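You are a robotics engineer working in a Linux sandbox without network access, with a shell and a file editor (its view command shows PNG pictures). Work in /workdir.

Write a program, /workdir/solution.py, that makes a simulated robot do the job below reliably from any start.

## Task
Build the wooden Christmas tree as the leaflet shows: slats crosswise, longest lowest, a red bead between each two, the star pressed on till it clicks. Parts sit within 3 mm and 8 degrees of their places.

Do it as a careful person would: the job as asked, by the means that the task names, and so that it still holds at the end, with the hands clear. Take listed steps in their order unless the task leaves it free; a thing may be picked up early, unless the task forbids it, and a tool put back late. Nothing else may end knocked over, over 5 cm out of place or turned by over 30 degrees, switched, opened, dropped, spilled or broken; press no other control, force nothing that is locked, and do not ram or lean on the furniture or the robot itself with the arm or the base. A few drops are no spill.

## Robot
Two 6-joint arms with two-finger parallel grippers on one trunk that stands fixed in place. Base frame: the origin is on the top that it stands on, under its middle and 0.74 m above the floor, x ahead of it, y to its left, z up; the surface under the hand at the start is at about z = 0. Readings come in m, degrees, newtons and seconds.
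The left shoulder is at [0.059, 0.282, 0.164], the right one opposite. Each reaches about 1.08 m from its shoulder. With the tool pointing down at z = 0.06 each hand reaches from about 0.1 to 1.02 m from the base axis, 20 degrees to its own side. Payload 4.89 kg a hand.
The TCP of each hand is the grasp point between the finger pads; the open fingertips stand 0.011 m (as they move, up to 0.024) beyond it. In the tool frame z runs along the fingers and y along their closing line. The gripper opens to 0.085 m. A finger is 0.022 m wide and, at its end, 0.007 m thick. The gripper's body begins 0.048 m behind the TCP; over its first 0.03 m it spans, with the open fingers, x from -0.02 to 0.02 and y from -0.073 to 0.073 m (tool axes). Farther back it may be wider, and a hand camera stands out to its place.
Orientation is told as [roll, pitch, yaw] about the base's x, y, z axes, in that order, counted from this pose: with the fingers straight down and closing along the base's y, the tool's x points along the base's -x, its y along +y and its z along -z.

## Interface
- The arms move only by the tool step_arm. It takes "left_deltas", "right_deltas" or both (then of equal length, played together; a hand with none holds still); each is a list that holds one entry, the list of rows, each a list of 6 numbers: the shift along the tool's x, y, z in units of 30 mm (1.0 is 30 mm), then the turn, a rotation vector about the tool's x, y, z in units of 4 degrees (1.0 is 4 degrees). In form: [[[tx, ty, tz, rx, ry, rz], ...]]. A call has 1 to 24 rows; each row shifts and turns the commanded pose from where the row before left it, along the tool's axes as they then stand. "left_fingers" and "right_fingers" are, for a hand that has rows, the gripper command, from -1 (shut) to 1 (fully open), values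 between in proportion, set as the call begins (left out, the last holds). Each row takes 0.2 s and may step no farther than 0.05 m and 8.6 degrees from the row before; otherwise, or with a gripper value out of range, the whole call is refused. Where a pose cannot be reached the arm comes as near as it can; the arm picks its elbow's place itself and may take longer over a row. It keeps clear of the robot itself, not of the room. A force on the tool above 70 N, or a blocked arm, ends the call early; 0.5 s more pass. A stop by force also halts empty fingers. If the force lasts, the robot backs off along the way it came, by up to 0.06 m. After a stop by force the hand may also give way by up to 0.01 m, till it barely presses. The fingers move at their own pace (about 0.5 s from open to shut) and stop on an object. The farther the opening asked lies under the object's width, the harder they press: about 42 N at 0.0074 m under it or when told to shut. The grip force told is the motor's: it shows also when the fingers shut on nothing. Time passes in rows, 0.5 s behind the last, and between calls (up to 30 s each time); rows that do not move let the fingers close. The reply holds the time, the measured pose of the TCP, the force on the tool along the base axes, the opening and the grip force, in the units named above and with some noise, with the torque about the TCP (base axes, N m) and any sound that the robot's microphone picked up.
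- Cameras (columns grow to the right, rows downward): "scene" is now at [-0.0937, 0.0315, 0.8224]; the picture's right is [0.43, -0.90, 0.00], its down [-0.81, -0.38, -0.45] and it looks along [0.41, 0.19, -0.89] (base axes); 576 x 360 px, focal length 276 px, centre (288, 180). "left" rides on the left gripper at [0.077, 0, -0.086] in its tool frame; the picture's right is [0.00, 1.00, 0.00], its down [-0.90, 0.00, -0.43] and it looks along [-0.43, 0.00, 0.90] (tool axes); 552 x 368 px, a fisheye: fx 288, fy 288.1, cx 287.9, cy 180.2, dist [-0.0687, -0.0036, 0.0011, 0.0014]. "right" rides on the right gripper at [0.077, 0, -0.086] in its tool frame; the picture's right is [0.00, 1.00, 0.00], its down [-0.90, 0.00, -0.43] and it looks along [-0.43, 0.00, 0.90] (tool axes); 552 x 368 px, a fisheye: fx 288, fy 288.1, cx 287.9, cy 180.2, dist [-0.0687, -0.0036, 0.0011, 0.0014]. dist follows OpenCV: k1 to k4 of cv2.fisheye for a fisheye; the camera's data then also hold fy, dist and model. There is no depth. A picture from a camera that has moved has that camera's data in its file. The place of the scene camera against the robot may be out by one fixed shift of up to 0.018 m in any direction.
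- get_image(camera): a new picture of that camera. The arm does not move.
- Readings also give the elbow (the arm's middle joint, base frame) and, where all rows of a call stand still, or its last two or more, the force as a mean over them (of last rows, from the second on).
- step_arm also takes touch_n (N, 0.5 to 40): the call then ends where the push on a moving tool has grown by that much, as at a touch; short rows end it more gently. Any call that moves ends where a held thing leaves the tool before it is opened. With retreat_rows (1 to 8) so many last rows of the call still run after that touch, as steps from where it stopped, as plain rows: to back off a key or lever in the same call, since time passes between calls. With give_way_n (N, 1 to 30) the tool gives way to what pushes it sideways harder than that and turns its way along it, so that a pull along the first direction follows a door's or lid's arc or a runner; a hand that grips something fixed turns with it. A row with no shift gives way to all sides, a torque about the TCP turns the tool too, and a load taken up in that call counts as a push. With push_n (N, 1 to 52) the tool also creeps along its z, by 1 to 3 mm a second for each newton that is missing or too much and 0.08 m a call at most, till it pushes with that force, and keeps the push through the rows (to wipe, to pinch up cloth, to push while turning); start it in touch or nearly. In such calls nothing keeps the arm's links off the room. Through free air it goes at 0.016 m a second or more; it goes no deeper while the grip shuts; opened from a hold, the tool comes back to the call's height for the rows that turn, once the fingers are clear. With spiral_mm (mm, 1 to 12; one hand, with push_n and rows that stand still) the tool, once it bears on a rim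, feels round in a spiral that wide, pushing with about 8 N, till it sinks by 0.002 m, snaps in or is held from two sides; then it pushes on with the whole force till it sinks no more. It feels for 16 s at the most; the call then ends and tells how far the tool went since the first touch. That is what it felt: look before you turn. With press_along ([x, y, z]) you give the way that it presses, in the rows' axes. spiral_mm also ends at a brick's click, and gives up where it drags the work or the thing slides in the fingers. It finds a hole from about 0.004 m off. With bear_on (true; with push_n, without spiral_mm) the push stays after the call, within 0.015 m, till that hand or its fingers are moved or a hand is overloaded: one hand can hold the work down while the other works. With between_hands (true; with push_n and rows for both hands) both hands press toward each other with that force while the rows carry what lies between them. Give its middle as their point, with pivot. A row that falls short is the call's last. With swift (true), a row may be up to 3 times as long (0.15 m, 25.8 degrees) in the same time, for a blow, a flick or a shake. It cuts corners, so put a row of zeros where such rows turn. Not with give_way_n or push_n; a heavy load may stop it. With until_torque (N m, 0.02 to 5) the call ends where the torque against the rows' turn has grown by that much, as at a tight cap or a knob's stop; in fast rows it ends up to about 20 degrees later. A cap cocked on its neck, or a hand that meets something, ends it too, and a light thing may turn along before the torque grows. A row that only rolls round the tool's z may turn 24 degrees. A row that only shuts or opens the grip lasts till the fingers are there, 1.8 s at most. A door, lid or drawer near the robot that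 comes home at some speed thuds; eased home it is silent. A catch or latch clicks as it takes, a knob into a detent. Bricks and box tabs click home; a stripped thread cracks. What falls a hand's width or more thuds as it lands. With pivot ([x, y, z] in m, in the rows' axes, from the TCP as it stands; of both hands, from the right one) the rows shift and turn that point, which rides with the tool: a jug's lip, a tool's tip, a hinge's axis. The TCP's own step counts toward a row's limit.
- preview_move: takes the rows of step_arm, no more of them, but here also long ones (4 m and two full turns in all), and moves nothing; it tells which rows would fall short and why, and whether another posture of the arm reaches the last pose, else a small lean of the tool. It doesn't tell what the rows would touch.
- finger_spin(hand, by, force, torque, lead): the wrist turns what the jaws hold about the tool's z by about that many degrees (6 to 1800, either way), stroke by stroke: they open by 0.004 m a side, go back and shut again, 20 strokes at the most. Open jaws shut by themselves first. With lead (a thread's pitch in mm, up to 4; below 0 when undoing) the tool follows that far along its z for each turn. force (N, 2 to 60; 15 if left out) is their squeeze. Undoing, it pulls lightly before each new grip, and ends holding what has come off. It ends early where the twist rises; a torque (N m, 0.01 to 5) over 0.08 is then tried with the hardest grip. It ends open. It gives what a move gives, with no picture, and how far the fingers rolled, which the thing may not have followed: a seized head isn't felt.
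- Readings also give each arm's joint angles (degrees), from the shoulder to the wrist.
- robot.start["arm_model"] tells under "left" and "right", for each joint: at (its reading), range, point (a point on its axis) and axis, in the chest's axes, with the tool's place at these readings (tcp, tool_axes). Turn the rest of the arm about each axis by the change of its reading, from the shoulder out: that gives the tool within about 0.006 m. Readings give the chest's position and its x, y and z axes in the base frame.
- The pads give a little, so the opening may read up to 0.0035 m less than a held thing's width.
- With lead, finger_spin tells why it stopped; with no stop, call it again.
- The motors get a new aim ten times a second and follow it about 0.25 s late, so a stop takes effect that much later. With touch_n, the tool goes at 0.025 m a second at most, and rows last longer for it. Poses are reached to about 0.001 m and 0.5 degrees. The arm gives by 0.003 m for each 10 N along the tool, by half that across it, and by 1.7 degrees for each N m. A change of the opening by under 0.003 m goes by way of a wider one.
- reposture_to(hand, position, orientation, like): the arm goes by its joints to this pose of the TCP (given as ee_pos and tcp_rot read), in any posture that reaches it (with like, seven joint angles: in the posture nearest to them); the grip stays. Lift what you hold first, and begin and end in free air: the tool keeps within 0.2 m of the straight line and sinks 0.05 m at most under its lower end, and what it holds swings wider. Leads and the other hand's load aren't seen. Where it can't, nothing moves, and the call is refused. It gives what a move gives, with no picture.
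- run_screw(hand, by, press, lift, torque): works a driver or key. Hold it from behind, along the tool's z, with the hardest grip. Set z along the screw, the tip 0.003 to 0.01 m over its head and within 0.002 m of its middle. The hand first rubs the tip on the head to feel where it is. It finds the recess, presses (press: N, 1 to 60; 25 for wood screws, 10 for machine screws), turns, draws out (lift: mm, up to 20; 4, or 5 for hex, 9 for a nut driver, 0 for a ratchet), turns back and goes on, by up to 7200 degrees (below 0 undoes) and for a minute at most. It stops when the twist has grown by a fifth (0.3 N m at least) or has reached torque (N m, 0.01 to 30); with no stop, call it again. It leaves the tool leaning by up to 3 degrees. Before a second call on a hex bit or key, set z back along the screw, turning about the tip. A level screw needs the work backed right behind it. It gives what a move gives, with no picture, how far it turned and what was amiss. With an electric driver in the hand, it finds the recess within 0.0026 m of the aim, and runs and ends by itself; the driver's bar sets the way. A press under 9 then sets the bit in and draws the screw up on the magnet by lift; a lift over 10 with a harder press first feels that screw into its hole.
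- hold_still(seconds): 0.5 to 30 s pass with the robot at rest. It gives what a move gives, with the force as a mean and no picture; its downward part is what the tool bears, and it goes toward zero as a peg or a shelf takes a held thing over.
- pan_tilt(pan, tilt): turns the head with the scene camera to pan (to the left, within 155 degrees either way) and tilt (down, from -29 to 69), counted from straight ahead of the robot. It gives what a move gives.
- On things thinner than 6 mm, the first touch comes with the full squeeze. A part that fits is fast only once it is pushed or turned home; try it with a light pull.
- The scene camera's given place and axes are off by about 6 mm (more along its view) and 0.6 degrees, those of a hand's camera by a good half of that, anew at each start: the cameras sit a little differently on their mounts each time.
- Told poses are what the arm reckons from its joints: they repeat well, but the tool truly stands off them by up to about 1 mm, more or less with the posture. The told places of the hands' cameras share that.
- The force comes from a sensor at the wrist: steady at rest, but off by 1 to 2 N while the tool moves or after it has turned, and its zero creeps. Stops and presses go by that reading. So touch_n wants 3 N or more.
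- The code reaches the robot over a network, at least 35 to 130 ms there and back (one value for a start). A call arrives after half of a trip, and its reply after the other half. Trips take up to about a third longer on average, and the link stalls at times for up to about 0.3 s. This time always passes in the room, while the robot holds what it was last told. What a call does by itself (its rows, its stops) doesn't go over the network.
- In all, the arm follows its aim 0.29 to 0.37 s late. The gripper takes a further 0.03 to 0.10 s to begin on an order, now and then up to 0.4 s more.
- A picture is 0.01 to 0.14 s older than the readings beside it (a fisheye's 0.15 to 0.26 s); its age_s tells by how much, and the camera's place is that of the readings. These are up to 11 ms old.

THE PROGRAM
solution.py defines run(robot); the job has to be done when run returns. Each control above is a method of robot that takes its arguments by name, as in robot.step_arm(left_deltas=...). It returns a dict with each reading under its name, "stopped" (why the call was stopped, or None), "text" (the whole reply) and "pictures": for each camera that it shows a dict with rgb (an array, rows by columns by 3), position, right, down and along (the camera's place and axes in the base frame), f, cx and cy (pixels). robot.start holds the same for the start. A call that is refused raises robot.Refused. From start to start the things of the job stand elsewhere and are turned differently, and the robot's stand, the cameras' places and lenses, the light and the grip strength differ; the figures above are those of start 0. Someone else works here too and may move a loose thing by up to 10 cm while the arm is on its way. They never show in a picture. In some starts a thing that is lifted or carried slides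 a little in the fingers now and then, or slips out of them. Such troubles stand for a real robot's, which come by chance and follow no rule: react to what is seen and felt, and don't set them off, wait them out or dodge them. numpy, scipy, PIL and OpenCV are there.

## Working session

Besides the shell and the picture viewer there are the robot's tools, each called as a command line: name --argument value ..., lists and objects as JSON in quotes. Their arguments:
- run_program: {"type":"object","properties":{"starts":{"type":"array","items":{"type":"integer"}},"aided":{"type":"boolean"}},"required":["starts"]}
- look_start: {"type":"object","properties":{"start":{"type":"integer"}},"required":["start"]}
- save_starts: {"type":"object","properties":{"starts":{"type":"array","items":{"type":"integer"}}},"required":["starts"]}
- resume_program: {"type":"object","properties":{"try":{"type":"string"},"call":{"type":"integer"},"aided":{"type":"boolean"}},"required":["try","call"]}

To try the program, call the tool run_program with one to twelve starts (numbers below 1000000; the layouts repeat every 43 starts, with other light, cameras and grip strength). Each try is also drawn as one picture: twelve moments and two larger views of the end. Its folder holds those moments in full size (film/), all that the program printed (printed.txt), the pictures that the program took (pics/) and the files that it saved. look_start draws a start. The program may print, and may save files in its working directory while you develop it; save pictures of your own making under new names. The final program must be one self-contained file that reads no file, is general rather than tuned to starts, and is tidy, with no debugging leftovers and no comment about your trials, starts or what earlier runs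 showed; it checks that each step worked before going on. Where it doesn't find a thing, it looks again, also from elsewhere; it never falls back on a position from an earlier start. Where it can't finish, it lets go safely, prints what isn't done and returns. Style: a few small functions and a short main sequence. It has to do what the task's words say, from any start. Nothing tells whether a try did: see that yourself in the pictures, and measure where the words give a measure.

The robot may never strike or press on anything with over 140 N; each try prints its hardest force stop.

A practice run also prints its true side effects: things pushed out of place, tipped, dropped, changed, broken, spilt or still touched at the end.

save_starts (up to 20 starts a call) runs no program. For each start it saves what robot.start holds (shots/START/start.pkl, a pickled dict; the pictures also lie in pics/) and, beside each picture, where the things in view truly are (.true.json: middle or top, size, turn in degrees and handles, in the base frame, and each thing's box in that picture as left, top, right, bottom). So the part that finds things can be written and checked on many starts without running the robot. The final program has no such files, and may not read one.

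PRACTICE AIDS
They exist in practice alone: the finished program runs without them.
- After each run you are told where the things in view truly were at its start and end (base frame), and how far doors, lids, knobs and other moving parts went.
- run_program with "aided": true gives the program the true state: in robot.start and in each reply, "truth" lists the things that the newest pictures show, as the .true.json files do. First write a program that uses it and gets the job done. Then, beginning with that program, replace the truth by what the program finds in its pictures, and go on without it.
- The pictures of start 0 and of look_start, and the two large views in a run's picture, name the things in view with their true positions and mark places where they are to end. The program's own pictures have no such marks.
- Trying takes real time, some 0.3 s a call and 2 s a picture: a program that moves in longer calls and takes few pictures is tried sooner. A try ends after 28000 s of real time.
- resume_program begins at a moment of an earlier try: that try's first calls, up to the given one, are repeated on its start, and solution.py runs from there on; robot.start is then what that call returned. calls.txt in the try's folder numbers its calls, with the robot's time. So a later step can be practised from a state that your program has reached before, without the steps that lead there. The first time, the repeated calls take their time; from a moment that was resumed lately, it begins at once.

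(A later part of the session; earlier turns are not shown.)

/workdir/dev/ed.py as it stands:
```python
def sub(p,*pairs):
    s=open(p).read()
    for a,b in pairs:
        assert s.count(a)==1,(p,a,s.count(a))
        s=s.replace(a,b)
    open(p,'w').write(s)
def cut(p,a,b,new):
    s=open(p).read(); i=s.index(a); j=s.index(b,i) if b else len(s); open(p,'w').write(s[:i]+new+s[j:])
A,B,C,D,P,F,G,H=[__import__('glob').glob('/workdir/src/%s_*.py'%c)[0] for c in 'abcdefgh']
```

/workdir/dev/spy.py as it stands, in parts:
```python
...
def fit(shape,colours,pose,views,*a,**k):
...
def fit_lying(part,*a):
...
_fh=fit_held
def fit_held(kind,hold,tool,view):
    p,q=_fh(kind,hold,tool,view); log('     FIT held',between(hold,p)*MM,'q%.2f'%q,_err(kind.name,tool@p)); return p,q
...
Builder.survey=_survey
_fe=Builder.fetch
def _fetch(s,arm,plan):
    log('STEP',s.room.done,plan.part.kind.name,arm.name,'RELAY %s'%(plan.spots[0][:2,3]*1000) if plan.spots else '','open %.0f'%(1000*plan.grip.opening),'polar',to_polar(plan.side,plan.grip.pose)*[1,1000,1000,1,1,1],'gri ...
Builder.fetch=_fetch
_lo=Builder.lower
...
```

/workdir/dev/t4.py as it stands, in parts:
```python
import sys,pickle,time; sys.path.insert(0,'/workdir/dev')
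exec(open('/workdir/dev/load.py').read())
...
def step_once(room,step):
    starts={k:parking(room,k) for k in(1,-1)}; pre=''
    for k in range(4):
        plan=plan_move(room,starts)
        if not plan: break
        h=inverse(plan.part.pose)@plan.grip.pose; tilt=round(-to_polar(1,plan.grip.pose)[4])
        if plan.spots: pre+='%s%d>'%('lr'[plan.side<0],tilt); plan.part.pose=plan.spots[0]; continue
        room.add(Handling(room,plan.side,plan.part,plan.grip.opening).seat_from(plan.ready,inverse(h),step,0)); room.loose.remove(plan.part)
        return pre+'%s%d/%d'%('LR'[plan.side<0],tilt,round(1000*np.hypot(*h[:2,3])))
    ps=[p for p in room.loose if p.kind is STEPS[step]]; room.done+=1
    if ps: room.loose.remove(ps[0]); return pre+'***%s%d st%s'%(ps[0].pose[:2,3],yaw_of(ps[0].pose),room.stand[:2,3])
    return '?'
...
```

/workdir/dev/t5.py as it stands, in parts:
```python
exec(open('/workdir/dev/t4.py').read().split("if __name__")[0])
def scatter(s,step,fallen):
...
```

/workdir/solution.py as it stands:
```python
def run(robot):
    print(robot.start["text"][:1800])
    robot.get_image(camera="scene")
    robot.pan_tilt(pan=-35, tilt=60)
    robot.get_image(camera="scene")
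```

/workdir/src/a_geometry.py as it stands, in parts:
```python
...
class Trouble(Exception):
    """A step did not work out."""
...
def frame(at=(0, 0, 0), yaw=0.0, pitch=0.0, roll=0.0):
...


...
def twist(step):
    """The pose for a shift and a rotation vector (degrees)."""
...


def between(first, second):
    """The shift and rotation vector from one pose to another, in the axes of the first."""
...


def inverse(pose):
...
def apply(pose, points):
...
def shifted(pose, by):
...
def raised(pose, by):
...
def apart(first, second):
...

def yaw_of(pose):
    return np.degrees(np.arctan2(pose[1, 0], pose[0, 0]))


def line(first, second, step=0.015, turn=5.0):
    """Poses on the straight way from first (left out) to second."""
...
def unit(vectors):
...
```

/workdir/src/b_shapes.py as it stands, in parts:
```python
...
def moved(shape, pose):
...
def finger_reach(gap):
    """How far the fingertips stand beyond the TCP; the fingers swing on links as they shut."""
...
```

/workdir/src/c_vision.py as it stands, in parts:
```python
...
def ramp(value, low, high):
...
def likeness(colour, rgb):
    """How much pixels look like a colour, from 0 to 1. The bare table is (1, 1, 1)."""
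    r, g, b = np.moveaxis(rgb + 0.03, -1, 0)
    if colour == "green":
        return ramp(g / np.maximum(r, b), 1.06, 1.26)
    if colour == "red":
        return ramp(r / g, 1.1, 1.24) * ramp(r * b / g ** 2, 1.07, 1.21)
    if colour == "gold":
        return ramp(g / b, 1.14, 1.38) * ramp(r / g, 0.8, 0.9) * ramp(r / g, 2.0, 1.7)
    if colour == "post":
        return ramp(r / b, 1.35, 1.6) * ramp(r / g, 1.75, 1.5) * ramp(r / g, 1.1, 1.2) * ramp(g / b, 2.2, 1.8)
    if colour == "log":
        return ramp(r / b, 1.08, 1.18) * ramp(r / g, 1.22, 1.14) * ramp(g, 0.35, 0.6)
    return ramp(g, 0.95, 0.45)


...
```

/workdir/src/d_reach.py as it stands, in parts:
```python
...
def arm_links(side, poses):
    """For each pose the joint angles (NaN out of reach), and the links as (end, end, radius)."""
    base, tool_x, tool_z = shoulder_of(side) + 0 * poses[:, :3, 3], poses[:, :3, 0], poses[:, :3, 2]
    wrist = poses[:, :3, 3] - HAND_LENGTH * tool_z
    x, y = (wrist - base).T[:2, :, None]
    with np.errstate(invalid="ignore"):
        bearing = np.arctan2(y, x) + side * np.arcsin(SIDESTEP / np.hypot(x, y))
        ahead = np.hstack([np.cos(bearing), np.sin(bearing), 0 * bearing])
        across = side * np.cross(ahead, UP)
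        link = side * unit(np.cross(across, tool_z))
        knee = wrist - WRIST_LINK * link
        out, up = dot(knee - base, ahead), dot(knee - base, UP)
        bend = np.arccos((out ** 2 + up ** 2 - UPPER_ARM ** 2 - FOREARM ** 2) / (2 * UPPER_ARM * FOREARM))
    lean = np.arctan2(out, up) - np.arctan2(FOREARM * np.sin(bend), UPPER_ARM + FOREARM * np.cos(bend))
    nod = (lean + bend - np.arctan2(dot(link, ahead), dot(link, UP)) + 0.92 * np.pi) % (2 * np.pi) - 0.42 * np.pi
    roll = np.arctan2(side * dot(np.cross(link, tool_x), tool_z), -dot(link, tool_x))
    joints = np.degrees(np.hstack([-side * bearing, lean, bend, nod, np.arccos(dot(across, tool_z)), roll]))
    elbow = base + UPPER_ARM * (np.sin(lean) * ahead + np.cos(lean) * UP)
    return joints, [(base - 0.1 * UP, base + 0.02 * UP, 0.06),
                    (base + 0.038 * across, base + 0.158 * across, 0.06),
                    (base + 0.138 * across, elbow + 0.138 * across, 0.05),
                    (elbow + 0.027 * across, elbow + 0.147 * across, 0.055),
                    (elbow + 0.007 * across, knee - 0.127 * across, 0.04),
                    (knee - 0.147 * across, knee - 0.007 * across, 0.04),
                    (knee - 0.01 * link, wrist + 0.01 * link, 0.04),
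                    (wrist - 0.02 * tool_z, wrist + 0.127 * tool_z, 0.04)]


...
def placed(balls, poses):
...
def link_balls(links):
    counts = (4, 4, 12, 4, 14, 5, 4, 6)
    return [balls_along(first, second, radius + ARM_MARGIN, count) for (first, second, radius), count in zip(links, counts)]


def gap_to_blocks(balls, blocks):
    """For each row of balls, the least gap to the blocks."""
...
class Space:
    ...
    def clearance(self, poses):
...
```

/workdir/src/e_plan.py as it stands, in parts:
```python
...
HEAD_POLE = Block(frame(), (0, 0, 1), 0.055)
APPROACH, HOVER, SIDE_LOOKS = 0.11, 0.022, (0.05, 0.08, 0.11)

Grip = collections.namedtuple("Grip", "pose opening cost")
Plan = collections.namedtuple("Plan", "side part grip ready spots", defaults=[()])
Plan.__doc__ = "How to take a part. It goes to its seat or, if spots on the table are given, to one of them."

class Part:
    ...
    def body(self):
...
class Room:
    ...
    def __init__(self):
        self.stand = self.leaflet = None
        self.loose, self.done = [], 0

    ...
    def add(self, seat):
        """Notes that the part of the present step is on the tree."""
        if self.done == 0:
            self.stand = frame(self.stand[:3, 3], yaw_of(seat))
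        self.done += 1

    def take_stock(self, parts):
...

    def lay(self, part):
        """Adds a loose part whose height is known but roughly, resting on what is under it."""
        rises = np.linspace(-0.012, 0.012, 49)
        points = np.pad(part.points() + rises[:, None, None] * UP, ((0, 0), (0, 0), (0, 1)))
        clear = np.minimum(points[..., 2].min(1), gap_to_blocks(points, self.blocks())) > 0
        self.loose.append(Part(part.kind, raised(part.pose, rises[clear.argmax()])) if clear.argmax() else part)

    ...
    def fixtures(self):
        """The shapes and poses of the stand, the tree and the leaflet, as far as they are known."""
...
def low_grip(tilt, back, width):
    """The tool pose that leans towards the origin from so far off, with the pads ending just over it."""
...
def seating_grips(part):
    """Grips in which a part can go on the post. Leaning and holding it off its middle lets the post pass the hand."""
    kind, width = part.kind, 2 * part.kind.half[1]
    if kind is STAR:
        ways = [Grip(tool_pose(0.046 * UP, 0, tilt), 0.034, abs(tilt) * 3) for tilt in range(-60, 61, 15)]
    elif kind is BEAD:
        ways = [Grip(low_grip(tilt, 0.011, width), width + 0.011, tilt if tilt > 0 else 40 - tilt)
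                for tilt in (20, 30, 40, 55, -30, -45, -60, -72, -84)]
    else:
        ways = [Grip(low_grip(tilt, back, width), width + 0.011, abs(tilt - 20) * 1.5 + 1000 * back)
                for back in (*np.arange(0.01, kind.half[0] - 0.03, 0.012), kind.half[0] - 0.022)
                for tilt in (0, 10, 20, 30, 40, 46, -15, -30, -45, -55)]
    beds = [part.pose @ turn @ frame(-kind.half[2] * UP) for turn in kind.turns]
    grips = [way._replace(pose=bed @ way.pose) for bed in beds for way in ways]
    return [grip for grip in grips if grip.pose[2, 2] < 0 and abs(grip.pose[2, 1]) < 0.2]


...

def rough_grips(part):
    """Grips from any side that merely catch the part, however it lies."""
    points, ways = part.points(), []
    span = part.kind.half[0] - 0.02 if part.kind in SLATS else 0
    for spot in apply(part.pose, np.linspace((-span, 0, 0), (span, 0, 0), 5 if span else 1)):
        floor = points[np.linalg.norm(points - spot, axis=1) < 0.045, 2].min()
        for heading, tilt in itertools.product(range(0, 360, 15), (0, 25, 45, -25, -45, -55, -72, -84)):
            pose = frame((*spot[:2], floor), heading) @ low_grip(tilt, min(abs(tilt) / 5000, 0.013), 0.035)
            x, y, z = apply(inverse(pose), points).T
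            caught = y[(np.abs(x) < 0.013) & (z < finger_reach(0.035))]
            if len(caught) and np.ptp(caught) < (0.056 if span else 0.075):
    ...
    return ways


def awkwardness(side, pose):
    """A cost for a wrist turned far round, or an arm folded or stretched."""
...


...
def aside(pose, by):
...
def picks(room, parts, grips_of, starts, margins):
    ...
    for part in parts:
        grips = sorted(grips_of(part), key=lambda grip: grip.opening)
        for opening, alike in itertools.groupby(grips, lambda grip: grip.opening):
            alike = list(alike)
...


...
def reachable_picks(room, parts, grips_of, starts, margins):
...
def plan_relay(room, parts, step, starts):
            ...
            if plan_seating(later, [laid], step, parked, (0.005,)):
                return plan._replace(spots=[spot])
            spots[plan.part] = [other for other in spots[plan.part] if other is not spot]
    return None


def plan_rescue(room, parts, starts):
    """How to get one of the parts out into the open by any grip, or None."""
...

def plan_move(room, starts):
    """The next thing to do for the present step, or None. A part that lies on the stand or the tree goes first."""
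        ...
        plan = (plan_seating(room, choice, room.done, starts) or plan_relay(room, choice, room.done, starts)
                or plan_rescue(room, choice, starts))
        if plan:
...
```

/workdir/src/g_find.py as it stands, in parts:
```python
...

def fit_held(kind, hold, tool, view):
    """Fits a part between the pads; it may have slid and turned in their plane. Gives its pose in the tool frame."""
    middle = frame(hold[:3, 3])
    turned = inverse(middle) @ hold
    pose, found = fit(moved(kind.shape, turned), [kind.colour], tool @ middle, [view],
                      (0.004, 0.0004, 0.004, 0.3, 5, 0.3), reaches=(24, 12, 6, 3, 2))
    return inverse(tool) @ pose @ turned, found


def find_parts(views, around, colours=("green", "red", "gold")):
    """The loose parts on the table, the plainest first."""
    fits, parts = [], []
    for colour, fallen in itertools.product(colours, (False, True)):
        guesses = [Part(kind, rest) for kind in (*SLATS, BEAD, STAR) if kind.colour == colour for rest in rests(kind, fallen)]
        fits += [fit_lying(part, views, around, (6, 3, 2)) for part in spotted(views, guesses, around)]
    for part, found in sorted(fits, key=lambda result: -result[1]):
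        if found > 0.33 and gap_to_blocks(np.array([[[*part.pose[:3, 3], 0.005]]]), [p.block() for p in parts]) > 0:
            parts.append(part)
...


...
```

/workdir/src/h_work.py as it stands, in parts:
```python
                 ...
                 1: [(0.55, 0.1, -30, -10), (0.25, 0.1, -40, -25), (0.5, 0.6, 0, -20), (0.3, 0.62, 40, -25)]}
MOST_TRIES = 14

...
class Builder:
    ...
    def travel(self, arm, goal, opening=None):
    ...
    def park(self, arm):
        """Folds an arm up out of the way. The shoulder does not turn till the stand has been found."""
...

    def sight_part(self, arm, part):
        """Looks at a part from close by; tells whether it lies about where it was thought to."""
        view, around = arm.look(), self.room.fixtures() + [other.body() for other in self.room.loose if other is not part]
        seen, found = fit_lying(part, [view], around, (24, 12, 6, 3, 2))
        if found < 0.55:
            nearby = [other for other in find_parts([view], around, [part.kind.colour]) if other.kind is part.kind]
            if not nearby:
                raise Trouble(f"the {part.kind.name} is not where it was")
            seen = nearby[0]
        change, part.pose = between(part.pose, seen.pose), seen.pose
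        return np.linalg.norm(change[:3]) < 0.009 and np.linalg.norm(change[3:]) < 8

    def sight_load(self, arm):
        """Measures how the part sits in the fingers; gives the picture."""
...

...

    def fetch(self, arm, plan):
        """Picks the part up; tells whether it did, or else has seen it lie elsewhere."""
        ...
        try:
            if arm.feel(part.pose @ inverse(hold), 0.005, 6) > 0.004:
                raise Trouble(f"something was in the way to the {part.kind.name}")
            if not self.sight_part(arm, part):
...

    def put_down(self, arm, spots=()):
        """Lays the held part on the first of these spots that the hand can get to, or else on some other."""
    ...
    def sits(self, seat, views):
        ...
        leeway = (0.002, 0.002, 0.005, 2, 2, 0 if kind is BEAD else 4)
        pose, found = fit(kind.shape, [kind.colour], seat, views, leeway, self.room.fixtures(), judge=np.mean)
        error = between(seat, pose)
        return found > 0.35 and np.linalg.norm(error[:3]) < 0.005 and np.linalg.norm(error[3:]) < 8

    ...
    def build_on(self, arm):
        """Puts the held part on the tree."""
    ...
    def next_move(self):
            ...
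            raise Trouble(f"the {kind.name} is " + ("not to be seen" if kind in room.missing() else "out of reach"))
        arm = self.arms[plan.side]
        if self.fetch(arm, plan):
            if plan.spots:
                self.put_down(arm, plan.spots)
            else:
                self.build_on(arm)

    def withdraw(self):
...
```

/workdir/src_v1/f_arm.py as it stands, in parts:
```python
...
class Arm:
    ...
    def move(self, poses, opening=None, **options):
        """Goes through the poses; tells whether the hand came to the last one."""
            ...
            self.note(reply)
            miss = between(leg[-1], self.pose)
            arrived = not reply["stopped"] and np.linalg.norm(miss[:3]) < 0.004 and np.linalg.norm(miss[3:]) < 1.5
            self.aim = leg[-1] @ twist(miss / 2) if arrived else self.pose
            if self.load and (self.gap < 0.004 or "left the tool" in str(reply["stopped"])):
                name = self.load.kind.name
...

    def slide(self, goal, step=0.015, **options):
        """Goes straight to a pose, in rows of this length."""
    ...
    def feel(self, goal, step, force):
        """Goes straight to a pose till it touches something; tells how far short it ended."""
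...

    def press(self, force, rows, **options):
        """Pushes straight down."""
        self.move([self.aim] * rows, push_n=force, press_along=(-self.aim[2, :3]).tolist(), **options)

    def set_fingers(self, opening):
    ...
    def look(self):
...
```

View /tmp/a.png

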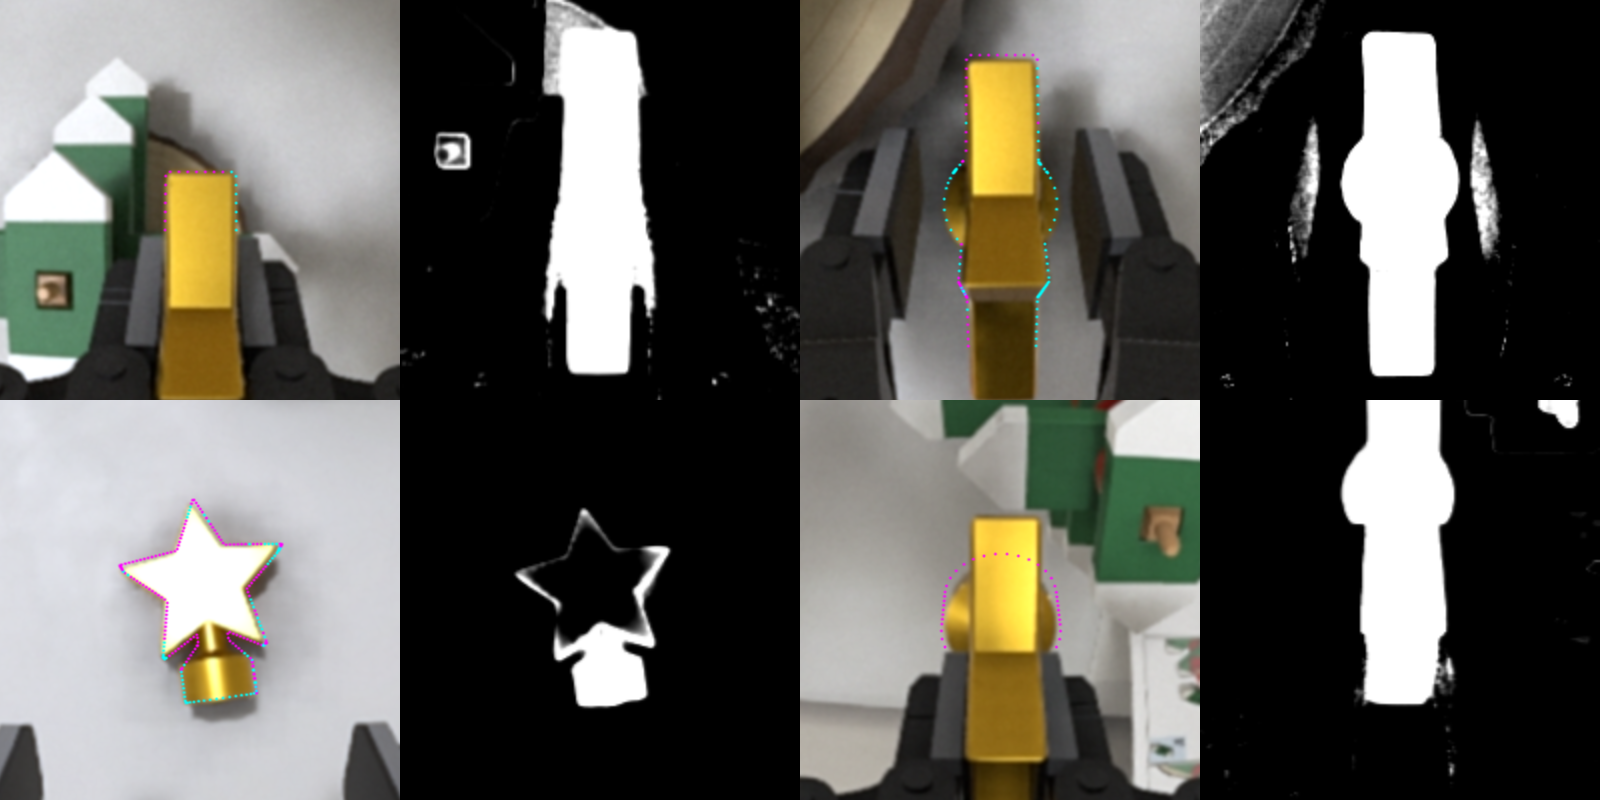

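```bash
cd /workdir && cat > /tmp/e3.py <<'E'
import sys; sys.path.insert(0,'/workdir/dev')
from ed import *
sub(C,("return ramp(g / b, 1.14, 1.38) * ramp(r / g, 0.8, 0.9)","return ramp(g / b, 1.14, 1.38) * ramp(g / b + r, 2.1, 2.4) * ramp(r / g, 0.8, 0.9)"))
sub(D,("(elbow + 0.007 * across, knee - 0.127 * across, 0.04),","(elbow + 0.007 * across, knee - 0.127 * across + 0.05 * unit(knee - elbow), 0.04),"),
      ("(knee - 0.01 * link, wrist","(knee - 0.025 * link, wrist"),
      ("counts = (4, 4, 12, 4, 14, 5, 4, 6)","counts = (4, 4, 12, 4, 15, 5, 5, 6)"))
sub(F,("np.linalg.norm(miss[:3]) < 0.004 and np.linalg.norm(miss[3:]) < 1.5","np.linalg.norm(miss[:3]) < 0.012 and np.linalg.norm(miss[3:]) < 3"),
 ('''    def press(self, force, rows, **options):
        """Pushes straight down."""
        self.move([self.aim] * rows, push_n''','''    def press(self, force, rows, by=(0, 0, 0), **options):
        """Pushes straight down, while going sideways by so much."""
        self.move([shifted(self.aim, step) for step in np.linspace((0, 0, 0), by, rows)], push_n'''),
 ("push_n=force, press_along=(-self.aim[2, :3]).tolist(), **options)","\n                  push_n=force, press_along=(-self.aim[2, :3]).tolist(), **options)"))
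s=open(F).read().replace("rows)], \n","rows)],\n"); open(F,'w').write(s)
cut(G,"def fit_held(","def find_parts",'''def fit_held(kind, hold, tool, view):
    """Fits a part between the pads; it may have slid and turned in their plane. Gives its pose in the tool frame."""
    best, most = hold, 0.0
    for swivel in (0, -14, 14, -28, 28):
        guess = frame(0.01 * UP, pitch=swivel) @ frame(-0.01 * UP) @ hold
        middle = frame(guess[:3, 3])
        turned = inverse(middle) @ guess
        pose, found = fit(moved(kind.shape, turned), [kind.colour], tool @ middle, [view],
                          (0.004, 0.0004, 0.004, 0.3, 5, 0.3), reaches=(24, 12, 6, 3, 2))
        if found - 0.15 * bool(swivel) > most:
            best, most = inverse(tool) @ pose @ turned, found - 0.15 * bool(swivel)
        if most > 0.7:
            break
    return best, most


''')
sub(P,("self.loose, self.done = [], 0","self.loose, self.done, self.tried = [], 0, []"),
 ("        self.done += 1\n","        self.done, self.tried = self.done + 1, []\n"),
 ('''    def lay(self, part):''','''    def tries_at(self, pose):
        """How often the hand has gone to about this grip in the present step."""
        return sum(np.all(np.abs(pose - other)[:3] < (0.3, 0.3, 0.3, 0.02)) for other in self.tried)

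    def lay(self, part):'''),
 ("0.034, abs(tilt) * 3)","0.034, max(2 * tilt, -5 * tilt))"),
 ("APPROACH, HOVER, SIDE_LOOKS = 0.11, 0.022, (0.05, 0.08, 0.11)","APPROACH, HOVER, SIDE_LOOKS, SHUT = 0.11, 0.022, (0.05, 0.08, 0.11), 0.002"),
 ('''"How to take a part. It goes to its seat or, if spots on the table are given, to one of them."''','''"How to take a part, or drag it under shut fingers. It goes to its seat, or else to a spot on the table."'''),
 ('"side part grip ready spots", defaults=[()]','"side part grip ready spot", defaults=[None]'),
 ("plan._replace(spots=[spot])\n            spots","plan._replace(spot=spot)\n            spots"),
 ("plan._replace(spots=[spot])","plan._replace(spot=spot)"),
 ("        grips = sorted(grips_of(part), key=lambda grip: grip.opening)\n",
  "        grips = sorted((grip for grip in grips_of(part) if room.tries_at(grip.pose) < 2), key=lambda grip: grip.opening)\n"),
 ("                or plan_rescue(room, choice, starts))","                or plan_rescue(room, choice, starts) or plan_drag(room, choice, starts))"),
 ('''def plan_move(room''','''def plan_drag(room, parts, starts):
    """How to draw one of the parts clear of what hems it in, or None."""
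    shifts = [apply(frame(yaw=yaw), (length, 0, 0)) for length in (0.04, 0.08) for yaw in range(0, 360, 30)]
    for handling, hold, plan in reachable_picks(room, parts, pressing_grips, starts, (0.004,)):
        balls, blocks, start = placed(plan.part.balls(), plan.part.pose), room.blocks(plan.part), plan.grip.pose
        gaps = [np.minimum(gap_to_blocks((balls + (*by, 0))[:, None], blocks), 0.08) for by in [0 * UP] + shifts]
        for gap, by in sorted(zip(gaps[1:], shifts), key=lambda option: -option[0].mean()):
            way = line(start, shifted(start, by)) + line(shifted(start, by), shifted(plan.ready, by))
            if gap.mean() > gaps[0].mean() + 0.01 and gap.min() > 0 and handling.bare.clearance(way) > 0.003:
                return plan._replace(spot=shifted(plan.part.pose, by))
    return None


def plan_move(room'''))
cut(P,"def rough_grips(","def awkwardness",'''def tools_over(part, level, tilts):
    """Tool poses from all sides at places along a part; level picks their height from the heights of the part there."""
    points, span = part.points(), part.kind.half[0] - 0.03 if part.kind in SLATS else 0
    for spot in apply(part.pose, np.linspace((-span, 0, 0), (span, 0, 0), 4 if span else 1)):
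        spot[2] = level(points[np.linalg.norm(points - spot, axis=1) < 0.035, 2])
        for heading, tilt in itertools.product(range(0, 360, 15), tilts):
            yield frame(spot, heading) @ low_grip(tilt, min(abs(tilt) / 5000, 0.013), 0.035)


def rough_grips(part):
    """Grips that merely catch the part, however it lies."""
    points, ways = part.points(), []
    for pose in tools_over(part, np.min, (0, 25, 45, -25, -45, -55, -72, -84)):
        x, y, z = apply(inverse(pose), points).T
        caught = y[(np.abs(x) < 0.013) & (z < finger_reach(0.035))]
        if len(caught) and np.ptp(caught) < (0.046 if part.kind in SLATS else 0.072):
            opening = round(np.ptp(caught) + 0.012, 2)
            ways.append(Grip(aside(pose, (caught.min() + caught.max()) / 2), opening, 2000 * opening))
    return ways


def pressing_grips(part):
    """Poses in which the shut fingers bear on top of the part."""
    return [Grip(pose, SHUT, 60 * (1 + pose[2, 2])) for pose in tools_over(part, np.max, (0, 25, 45, -25, -45))]


''')
cut(H,"    def sight_part(","    def sight_load",'''    def sight_part(self, arm, part):
        """Looks at a part from close by; tells whether it lies about where it was thought to."""
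        view, around = arm.look(), self.room.fixtures() + [other.body() for other in self.room.loose if other is not part]
        seen, found = fit_lying(part, [view], around, (24, 12, 6, 3, 2))
        if found < (0.25 if near(part.pose, seen.pose, 0.004, 5) else 0.55):
            nearby = [other for other in find_parts([view], around, [part.kind.colour]) if other.kind is part.kind]
            if not nearby:
                raise Trouble(f"the {part.kind.name} is not where it was")
            seen = nearby[0]
        before, part.pose = part.pose, seen.pose
        return near(before, part.pose, 0.009, 8)

''')
cut(H,"    def fetch(","        try:\n            if arm.feel(part",'''    def go_to_part(self, arm, plan):
        """Brings the hand in front of the part; tells whether that still lies as planned."""
        self.park(self.arms[-arm.side])
        self.travel(arm, plan.ready, plan.grip.opening)
        return self.sight_part(arm, plan.part)

    def drag(self, arm, plan):
        """Draws the part along the table under the fingertips."""
        by, self.up_to_date = (plan.spot - plan.part.pose)[:3, 3] * (1, 1, 0), False
        arm.slide(raised(plan.grip.pose, 0.008), 0.005, touch_n=4)
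        if arm.feel(raised(plan.grip.pose, -0.009), 0.002, 4) < 0.016:
            arm.press(6, 20, by)
        arm.slide(arm.aim @ inverse(plan.grip.pose) @ plan.ready)

    def pick_up(self, arm, plan, hold):
        """Takes the part in this hold; tells whether it did, or else has seen it lie elsewhere."""
        part = plan.part
''')
sub(H,('''        pose, found = fit(kind.shape, [kind.colour], seat, views, leeway, self.room.fixtures(), judge=np.mean)
        error = between(seat, pose)
        return found > 0.35 and np.linalg.norm(error[:3]) < 0.005 and np.linalg.norm(error[3:]) < 8''','''        pose, found = fit(kind.shape, [kind.colour], seat, views, leeway, self.room.fixtures(), judge=np.mean)
        return found > 0.35 and near(seat, pose, 0.005, 8)'''),
 ('''        arm = self.arms[plan.side]
        if self.fetch(arm, plan):
            if plan.spots:
                self.put_down(arm, plan.spots)
            else:
                self.build_on(arm)
''','''        arm, hold = self.arms[plan.side], inverse(plan.grip.pose) @ plan.part.pose
        room.tried.append(plan.grip.pose)
        if self.go_to_part(arm, plan):
            if plan.grip.opening == SHUT:
                self.drag(arm, plan)
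            elif self.pick_up(arm, plan, hold):
                if plan.spot is None:
                    self.build_on(arm)
                else:
                    self.put_down(arm, [plan.spot])
'''),("MOST_TRIES = 14","MOST_TRIES = 22"))
sub(F,('''            miss = between(leg[-1], self.pose)
            arrived = not reply["stopped"] and np.linalg.norm(miss[:3]) < 0.012 and np.linalg.norm(miss[3:]) < 3
            self.aim = leg[-1] @ twist(miss / 2) if arrived else self.pose
''','''            arrived = not reply["stopped"] and near(leg[-1], self.pose, 0.012, 3)
            self.aim = leg[-1] @ twist(between(leg[-1], self.pose) / 2) if arrived else self.pose
'''))
sub(A,('''def yaw_of(''','''def near(first, second, distance, angle):
    return apart(first, second) < distance and np.linalg.norm(between(first, second)[3:]) < angle


def yaw_of('''))
sub('/workdir/dev/spy.py',("_fe=Builder.fetch","_fe=Builder.go_to_part"),("Builder.fetch=_fetch","Builder.go_to_part=_fetch"),("'RELAY %s'%(plan.spots[0][:2,3]*1000) if plan.spots else ''","'RELAY %s'%(plan.spot[:2,3]*1000) if plan.spot is not None else ''"))
sub('/workdir/dev/t4.py',("if plan.spots: pre+='%s%d>'%('lr'[plan.side<0],tilt); plan.part.pose=plan.spots[0]; continue","if plan.spot is not None: pre+='%s%s%d>'%('D'*(plan.grip.opening==SHUT),'lr'[plan.side<0],tilt); plan.part.pose=plan.spot; continue"))
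E
python /tmp/e3.py && grep -n "near" src/*.py | grep -v "near(" | cut -c1-150; (OMP_NUM_THREADS=1 python dev/t4.py $(seq 0 2 59) > /tmp/o0 & OMP_NUM_THREADS=1 python dev/t4.py $(seq 1 2 59) > /tmp/o1; wait); cat /tmp/o0 /tmp/o1 | sort -n
```

```text
src/b_shapes.py:12:                      for i, near in enumerate(hull.neighbors) for j in near
src/c_vision.py:24:    """One picture of a hand camera; near has the shapes and poses of what rides along in front of it."""
src/c_vision.py:26:    def __init__(self, picture, camera, near, white):
src/c_vision.py:27:        self.camera, self.near, self.distortion = camera, near, picture["dist"]
src/c_vision.py:77:        votes[self.cover(self.near + alike) > 0] = 0
src/c_vision.py:83:        nearest, owner = np.full(len(rays), np.inf), np.full(len(rays), -1)
src/c_vision.py:89:                closer = distance < nearest
src/c_vision.py:90:                nearest[closer], colour[closer], owner[closer] = distance[closer], solid.colour, number
src/c_vision.py:102:        scene = [(shape, pose), *self.near, *around]
src/d_reach.py:103:    nearest = np.full(len(balls), np.inf)
src/d_reach.py:108:        nearest = np.minimum(nearest, (distance - balls[..., 3]).min(1))
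src/d_reach.py:109:    return nearest
src/e_plan.py:306:    """Poses for a part on bare table. Those with plenty of room come first, and of them the nearest."""
src/g_find.py:57:                                   view.lit * (view.cover(view.near) == 0)) for view in views]
src/g_find.py:79:        near = np.abs(depth - depth[:, None]) < 0.004
src/g_find.py:80:        if len(points) and near.sum(1).max() > len(sheet):
src/g_find.py:81:            best, sheet = lean, points[near[near.sum(1).argmax()]] @ lean[:3, :3]
src/h_work.py:69:                    views[-1].near.append((arm.load.kind.shape, arm.pose @ arm.hold))
src/h_work.py:114:            nearby = [other for other in find_parts([view], around, [part.kind.colour]) if other.kind is part.kind]
src/h_work.py:115:            if not nearby:
src/h_work.py:117:            seen = nearby[0]
src/h_work.py:128:        view.near.append((kind.shape, arm.pose @ hold))
0 R40/10   R40/11   l46>L20/46 R40/11   L46/10   R30/11   L10/10   R20/11   L20/10   L15/0    10.6s
1 L30/22   L40/11   L46/10   R40/11   L20/22   R30/11   R20/10   R20/11   L20/10   L0/0     2.3s
2 R40/10   R40/11   L-45/10  R40/11   L20/22   R30/11   L20/10   R20/11   R20/10   L0/0     2.1s
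3 L30/22   R40/11   L40/10   R40/11   L20/22   R30/11   R20/10   R20/11   R10/10   R0/0     2.3s
4 L30/22   L40/11   L46/78   R40/11   L20/22   R30/11   L10/10   R20/11   L20/10   R0/0     2.2s
5 R30/22   R40/11   L30/22   R40/11   R20/22   R30/11   R20/10   R20/11   R20/10   R0/0     1.9s
6 L30/22   R40/11   R30/22   L40/11   L20/22   L30/11   R20/10   R20/11   R20/10   L0/0     2.3s
7 R40/10   L40/11   L-55/34  R40/11   L20/22   R30/11   L20/10   R20/11   R20/10   R0/0     2.6s
8 L30/22   R40/11   L30/22   L40/11   R30/22   L30/11   R20/10   R20/11   L10/10   R0/0     2.1s
9 L30/22   R40/11   R30/22   R40/11   L20/22   R30/11   R20/10   L20/11   L20/10   L0/0     2.1s
10 R20/46   R40/11   L46/46   R40/11   L20/22   R30/11   L20/10   R20/11   L20/10   L0/0     1.8s
11 L30/22   L40/11   L-45/10  R40/11   L20/22   R30/11   R20/10   R20/11   L20/10   L0/0     2.1s
12 L30/22   L40/11   L-55/22  L40/11   L20/22   R30/11   R20/10   R20/11   R20/10   L0/0     2.3s
13 L30/22   R40/11   L30/22   R40/11   L20/22   R30/11   L20/10   R20/11   R20/10   L0/0     2.1s
14 R30/22   R40/11   l-55>L30/22 R40/11   L20/22   R30/11   R20/10   R20/11   R20/10   L0/0     2.3s
15 L30/22   L40/11   L-30/34  R40/11   L20/22   R30/11   L20/10   R20/11   R20/10   L0/0     2.3s
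16 L30/22   L40/11   L-55/10  R40/11   L20/22   L30/11   R20/10   R20/11   L20/10   R0/0     2.1s
17 L30/22   L40/11   L40/10   R40/11   L20/22   L30/11   L20/10   R20/11   R20/10   R0/0     2.2s
18 R30/22   R40/11   L-55/22  R40/11   L20/22   R30/11   L20/10   R20/11   R0/10    L0/0     3.0s
19 L30/22   R40/11   L30/22   R40/11   L20/22   R30/11   R20/10   R20/11   R20/10   L15/0    2.2s
20 R40/10   R40/11   L30/22   L40/11   L-55/10  R30/11   L20/10   R20/11   R20/10   R15/0    6.2s
21 L30/22   L40/11   L30/22   R40/11   L20/22   R30/11   R20/10   R20/11   L20/10   L0/0     2.3s
22 R40/10   R40/11   L10/58   R40/11   L0/34    R30/11   L20/10   R20/11   L20/10   L0/0     15.5s
23 L30/22   L40/11   L46/10   L40/11   L20/22   R30/11   R20/10   R20/11   L10/10   R0/0     2.3s
24 L30/22   L40/11   R30/22   L40/11   L20/22   R30/11   L10/10   L20/11   L20/10   R0/0     2.0s
25 R30/22   R40/11   R30/34   R40/11   L20/22   R30/11   R20/10   R20/11   R20/10   R0/0     2.0s
26 L30/22   R40/11   R30/22   R40/11   L20/22   L30/11   R20/10   R20/11   L20/10   L0/0     2.1s
27 L30/22   L40/11   L-55/10  R40/11   L20/22   R30/11   L20/10   R20/11   L20/10   R0/0     2.0s
28 R30/22   L40/11   L0/78    R40/11   L20/22   R30/11   R0/10    R20/11   L10/10   R0/0     2.2s
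29 L30/22   L40/11   R30/46   L40/11   L-15/22  L30/11   L10/10   R20/11   L20/10   L0/0     2.3s
30 L30/22   L40/11   L-45/10  R40/11   L20/22   R30/11   L20/10   R20/11   L20/10   R0/0     1.8s
31 R40/10   R40/11   L-30/46  R40/11   L20/22   R30/11   R20/10   R20/11   L20/10   L0/0     2.1s
32 L30/22   L40/11   L-55/10  R40/11   L20/22   R30/11   R20/10   L20/11   R20/10   L0/0     2.0s
34 R30/22   R40/11   L-55/22  R40/11   L20/22   L30/11   L20/10   R20/11   R20/10   L0/0     1.9s
36 L30/22   R40/11   L-55/22  R40/11   L20/22   R30/11   L20/10   R20/11   L20/10   R0/0     1.9s
38 L30/22   R40/11   L40/10   R40/11   L20/22   R30/11   L20/10   R20/11   R20/10   L0/0     2.1sTraceback (most recent call last):
  File "/workdir/dev/t4.py", line 31, in <module>
    print(s,' '.join('%-8s'%step_once(room,step) for step in range(10)),'%.1fs'%(time.time()-t),flush=True)
            ~~~~~~~~^^^^^^^^^^^^^^^^^^^^^^^^^^^^^^^^^^^^^^^^^^^^^^^^^^^
  File "/workdir/dev/t4.py", line 31, in <genexpr>
    print(s,' '.join('%-8s'%step_once(room,step) for step in range(10)),'%.1fs'%(time.time()-t),flush=True)
                            ~~~~~~~~~^^^^^^^^^^^
  File "/workdir/dev/t4.py", line 22, in step_once
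    if plan.spot is not None: pre+='%s%s%d>'%('D'*(plan.grip.opening==SHUT),'lr'[plan.side<0],tilt); plan.part.pose=plan.spot; continue
                                              ~~~^^~~~~~~~~~~~~~~~~~~~~~~~~
TypeError: can't multiply sequence by non-int of type 'numpy.bool'
Traceback (most recent call last):
  File "/workdir/dev/t4.py", line 31, in <module>
    print(s,' '.join('%-8s'%step_once(room,step) for step in range(10)),'%.1fs'%(time.time()-t),flush=True)
            ~~~~~~~~^^^^^^^^^^^^^^^^^^^^^^^^^^^^^^^^^^^^^^^^^^^^^^^^^^^
  File "/workdir/dev/t4.py", line 31, in <genexpr>
    print(s,' '.join('%-8s'%step_once(room,step) for step in range(10)),'%.1fs'%(time.time()-t),flush=True)
                            ~~~~~~~~~^^^^^^^^^^^
  File "/workdir/dev/t4.py", line 22, in step_once
    if plan.spot is not None: pre+='%s%s%d>'%('D'*(plan.grip.opening==SHUT),'lr'[plan.side<0],tilt); plan.part.pose=plan.spot; continue
                                              ~~~^^~~~~~~~~~~~~~~~~~~~~~~~~
TypeError: can't multiply sequence by non-int of type 'numpy.bool'
```

```bash
cd /workdir && ls && wc -l src/*.py && cat dev/build.sh && cat src/a_geometry.py src/b_shapes.py
```

```text
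dev
pics
runs
shots
solution.py
src
src_v1
start0
   97 src/a_geometry.py
  122 src/b_shapes.py
  158 src/c_vision.py
  171 src/d_reach.py
  382 src/e_plan.py
   83 src/f_arm.py
  197 src/g_find.py
  314 src/h_work.py
 1524 total
#!/bin/bash
cd /workdir; if [ "$1" = final ]; then cat src/[a-y]_*.py > solution.py; else cat src/[a-y]_*.py dev/spy.py "$@" > solution.py; fi; python -m py_compile solution.py && rm -rf __pycache__
"""Builds the wooden slat tree: slats and beads threaded on the post, the star clicked on.

Poses are 4x4 matrices in the base frame; lengths are in metres and angles in degrees.
"""
import collections
import contextlib
import copy
import functools
import itertools

import cv2
import numpy as np
from scipy import ndimage
from scipy.spatial import ConvexHull
from scipy.spatial.transform import Rotation

UP = np.array([0.0, 0.0, 1.0])


class Trouble(Exception):
    """A step did not work out."""


# ---------------------------------------------------------------- poses

def frame(at=(0, 0, 0), yaw=0.0, pitch=0.0, roll=0.0):
    pose = np.eye(4)
    pose[:3, :3] = Rotation.from_euler("xyz", [roll, pitch, yaw], degrees=True).as_matrix()
    pose[:3, 3] = at
    return pose


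DOWN = frame(pitch=180)


def tool_pose(at, heading=0.0, tilt=0.0):
    """The camera is behind the fingers, which lean forward by tilt from straight down."""
    return frame(at, heading, -tilt) @ DOWN


def twist(step):
    """The pose for a shift and a rotation vector (degrees)."""
    pose = np.eye(4)
    pose[:3, :3] = Rotation.from_rotvec(step[3:], degrees=True).as_matrix()
    pose[:3, 3] = step[:3]
    return pose


def between(first, second):
    """The shift and rotation vector from one pose to another, in the axes of the first."""
    change = inverse(first) @ second
    return np.r_[change[:3, 3], Rotation.from_matrix(change[:3, :3]).as_rotvec(degrees=True)]


def inverse(pose):
    return np.linalg.inv(pose)


def apply(pose, points):
    return np.asarray(points) @ pose[:3, :3].T + pose[:3, 3]


def shifted(pose, by):
    return frame(by) @ pose


def raised(pose, by):
    return shifted(pose, by * UP)


def apart(first, second):
    return np.linalg.norm(first[:3, 3] - second[:3, 3])


def near(first, second, distance, angle):
    return apart(first, second) < distance and np.linalg.norm(between(first, second)[3:]) < angle


def yaw_of(pose):
    return np.degrees(np.arctan2(pose[1, 0], pose[0, 0]))


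def line(first, second, step=0.015, turn=5.0):
    """Poses on the straight way from first (left out) to second."""
    change = between(first, second)
    count = int(max(np.linalg.norm(change[:3]) / step, np.linalg.norm(change[3:]) / turn)) + 1
    return [first @ twist(change * (k + 1) / count) for k in range(count)]


def dot(first, second):
    return (first * second).sum(-1, keepdims=True)


def unit(vectors):
    return vectors / (np.linalg.norm(vectors, axis=-1, keepdims=True) + 1e-12)


# ---------------------------------------------------------------- shapes of the things

class Solid:
    """A convex piece of one colour."""

    def __init__(self, colour, corners):
        self.colour = colour
        self.corners = np.array(corners, float)
        hull = ConvexHull(self.corners)
        self.planes = np.unique(hull.equations.round(7), axis=0)
        self.edges = {tuple(sorted(set(hull.simplices[i]) & set(hull.simplices[j])))
                      for i, near in enumerate(hull.neighbors) for j in near
                      if hull.equations[i, :3] @ hull.equations[j, :3] < 0.9999}
        self._marks = None

    def marks(self):
        """Points along the edges, and the edges' directions there."""
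        if self._marks is None:
            points, tangents = [], []
            for first, second in (self.corners[list(edge)] for edge in sorted(self.edges)):
                length = np.linalg.norm(second - first)
                count = int(np.clip(length / 0.0015, 1, 40))
                points += [first + (second - first) * (k + 0.5) / count for k in range(count)]
                tangents += [(second - first) / length] * count
            self._marks = np.array(points), np.array(tangents)
        return self._marks

    def distance_along(self, origin, rays):
        """How far each ray goes till it enters the piece; infinite where it misses."""
        slope = rays @ self.planes[:, :3].T + 1e-15
        crossing = -(self.planes[:, :3] @ origin + self.planes[:, 3]) / slope
        enter = np.where(slope < 0, crossing, 0).max(1)
        leave = np.where(slope > 0, crossing, np.inf).min(1)
        return np.where(enter < leave, enter, np.inf)


def moved(shape, pose):
    return [Solid(solid.colour, apply(pose, solid.corners)) for solid in shape]


def corners(xs, ys, zs):
    return list(itertools.product(xs, ys, zs))


def ring(radius, z, sides=32):
    angles = np.arange(sides) * 2 * np.pi / sides
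    return [(radius * np.cos(a), radius * np.sin(a), z) for a in angles]


def square(half, z):
    return corners((-half, half), (-half, half), (z,))


SLAT_LENGTHS = (0.24, 0.2, 0.165, 0.13, 0.095)
SLAT_WIDTH, SLAT_HEIGHT = 0.036, 0.013
BEAD_WIDTH, BEAD_HEIGHT = 0.033, 0.021
STAR_THICKNESS, STAR_HEIGHT, STAR_RADIUS = 0.012, 0.08, 0.034
LOG_RADIUS, LOG_TOP, COLLAR_TOP, POST_TOP, PEG_TOP = 0.079, 0.044, 0.066, 0.216, 0.228
POST_HALF = 0.006
LEAFLET_WIDTH, LEAFLET_LENGTH, LEAFLET_LEAN = 0.42, 0.305, 30.0


def slat_shape(length):
    """A green body with a pointed white tip at each end; the origin is in the middle of the hole."""
    ys, zs = (-SLAT_WIDTH / 2, SLAT_WIDTH / 2), (-SLAT_HEIGHT / 2, SLAT_HEIGHT / 2)
    half = length / 2
    body = Solid("green", corners((0.024 - half, half - 0.024), ys, zs))
    return [body] + [Solid("white", corners((end * (half - 0.024), end * (half - 0.016)), ys, zs)
                           + corners((end * half,), (0,), zs)) for end in (-1, 1)]


def bead_shape():
    return [Solid("red", ring(BEAD_WIDTH / 2, -BEAD_HEIGHT / 2) + ring(BEAD_WIDTH / 2, BEAD_HEIGHT / 2))]


def star_shape():
    """Five points in the x-z plane on a round socket; the origin is at half its height."""
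    def spoke(radius, angle):
        angle = np.radians(angle)
        return corners((radius * np.sin(angle),), (-STAR_THICKNESS / 2, STAR_THICKNESS / 2),
                       (STAR_HEIGHT / 2 - STAR_RADIUS + radius * np.cos(angle),))
    points = [Solid("gold", spoke(0, 0) + spoke(0.016, a - 36) + spoke(0.016, a + 36) + spoke(STAR_RADIUS, a))
              for a in range(0, 360, 72)]
    return points + [Solid("gold", ring(0.014, -0.04) + ring(0.014, -0.027) + ring(0.006, -0.018)),
                     Solid("gold", ring(0.006, -0.018, 12) + ring(0.006, -0.006, 12))]


def stand_shape():
    """The log slice with its collar, square post and round peg; the origin is on the table."""
    return [Solid("bark", ring(LOG_RADIUS + 0.002, 0) + ring(LOG_RADIUS + 0.002, LOG_TOP - 0.0004)),
            Solid("log", ring(LOG_RADIUS, LOG_TOP - 0.0001, 96) + ring(LOG_RADIUS, LOG_TOP, 96)),
            Solid("bark", ring(0.014, LOG_TOP, 16) + ring(0.014, COLLAR_TOP, 16)),
            Solid("post", square(POST_HALF, COLLAR_TOP) + square(POST_HALF, 0.14)),
            Solid("post", square(POST_HALF, 0.14) + square(POST_HALF, 0.185)),
            Solid("post", square(POST_HALF, 0.185) + square(POST_HALF, POST_TOP - 0.004) + square(0.0045, POST_TOP)),
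            Solid("post", ring(0.003, POST_TOP, 16) + ring(0.003, PEG_TOP - 0.003, 16) + ring(0.002, PEG_TOP, 16))]


WIDEST_GAP = 0.085
PAD_OUTLINE = [(0.011, -0.0375), (0.011, -0.005), (0.0106, -0.0031), (0.0095, -0.0015), (0.0079, -0.0004), (0.006, 0)]


def finger_reach(gap):
    """How far the fingertips stand beyond the TCP; the fingers swing on links as they shut."""
    return np.sqrt(0.0571 ** 2 - (gap / 2 - 0.005) ** 2) - 0.0324


@functools.lru_cache(None)
def hand_shape(gap):
    """The parts of the gripper that its own camera sees, in the tool frame."""
    tip, half = finger_reach(gap), gap / 2
    shape = [Solid("hand", corners((-0.021, 0.021), (-0.035, 0.035), (-0.09, -0.044)))]
    for side in (-1, 1):
        shape.append(Solid("pad", [(end * x, side * y, tip + z) for x, z in PAD_OUTLINE
                                   for end in (-1, 1) for y in (half, half + 0.0068)]))
        shape.append(Solid("hand", corners((-0.012, 0.012), (side * (half + 0.0065), side * (half + 0.014)),
                                           (tip - 0.04, tip - 0.001))))
        links = [(half - 0.002, tip - 0.036), (half + 0.032, tip - 0.036), (0.072, -0.09), (0.005, -0.075)]
        shape.append(Solid("hand", [(x, side * y, z) for x in (-0.017, 0.017) for y, z in links]))
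    return shape
```

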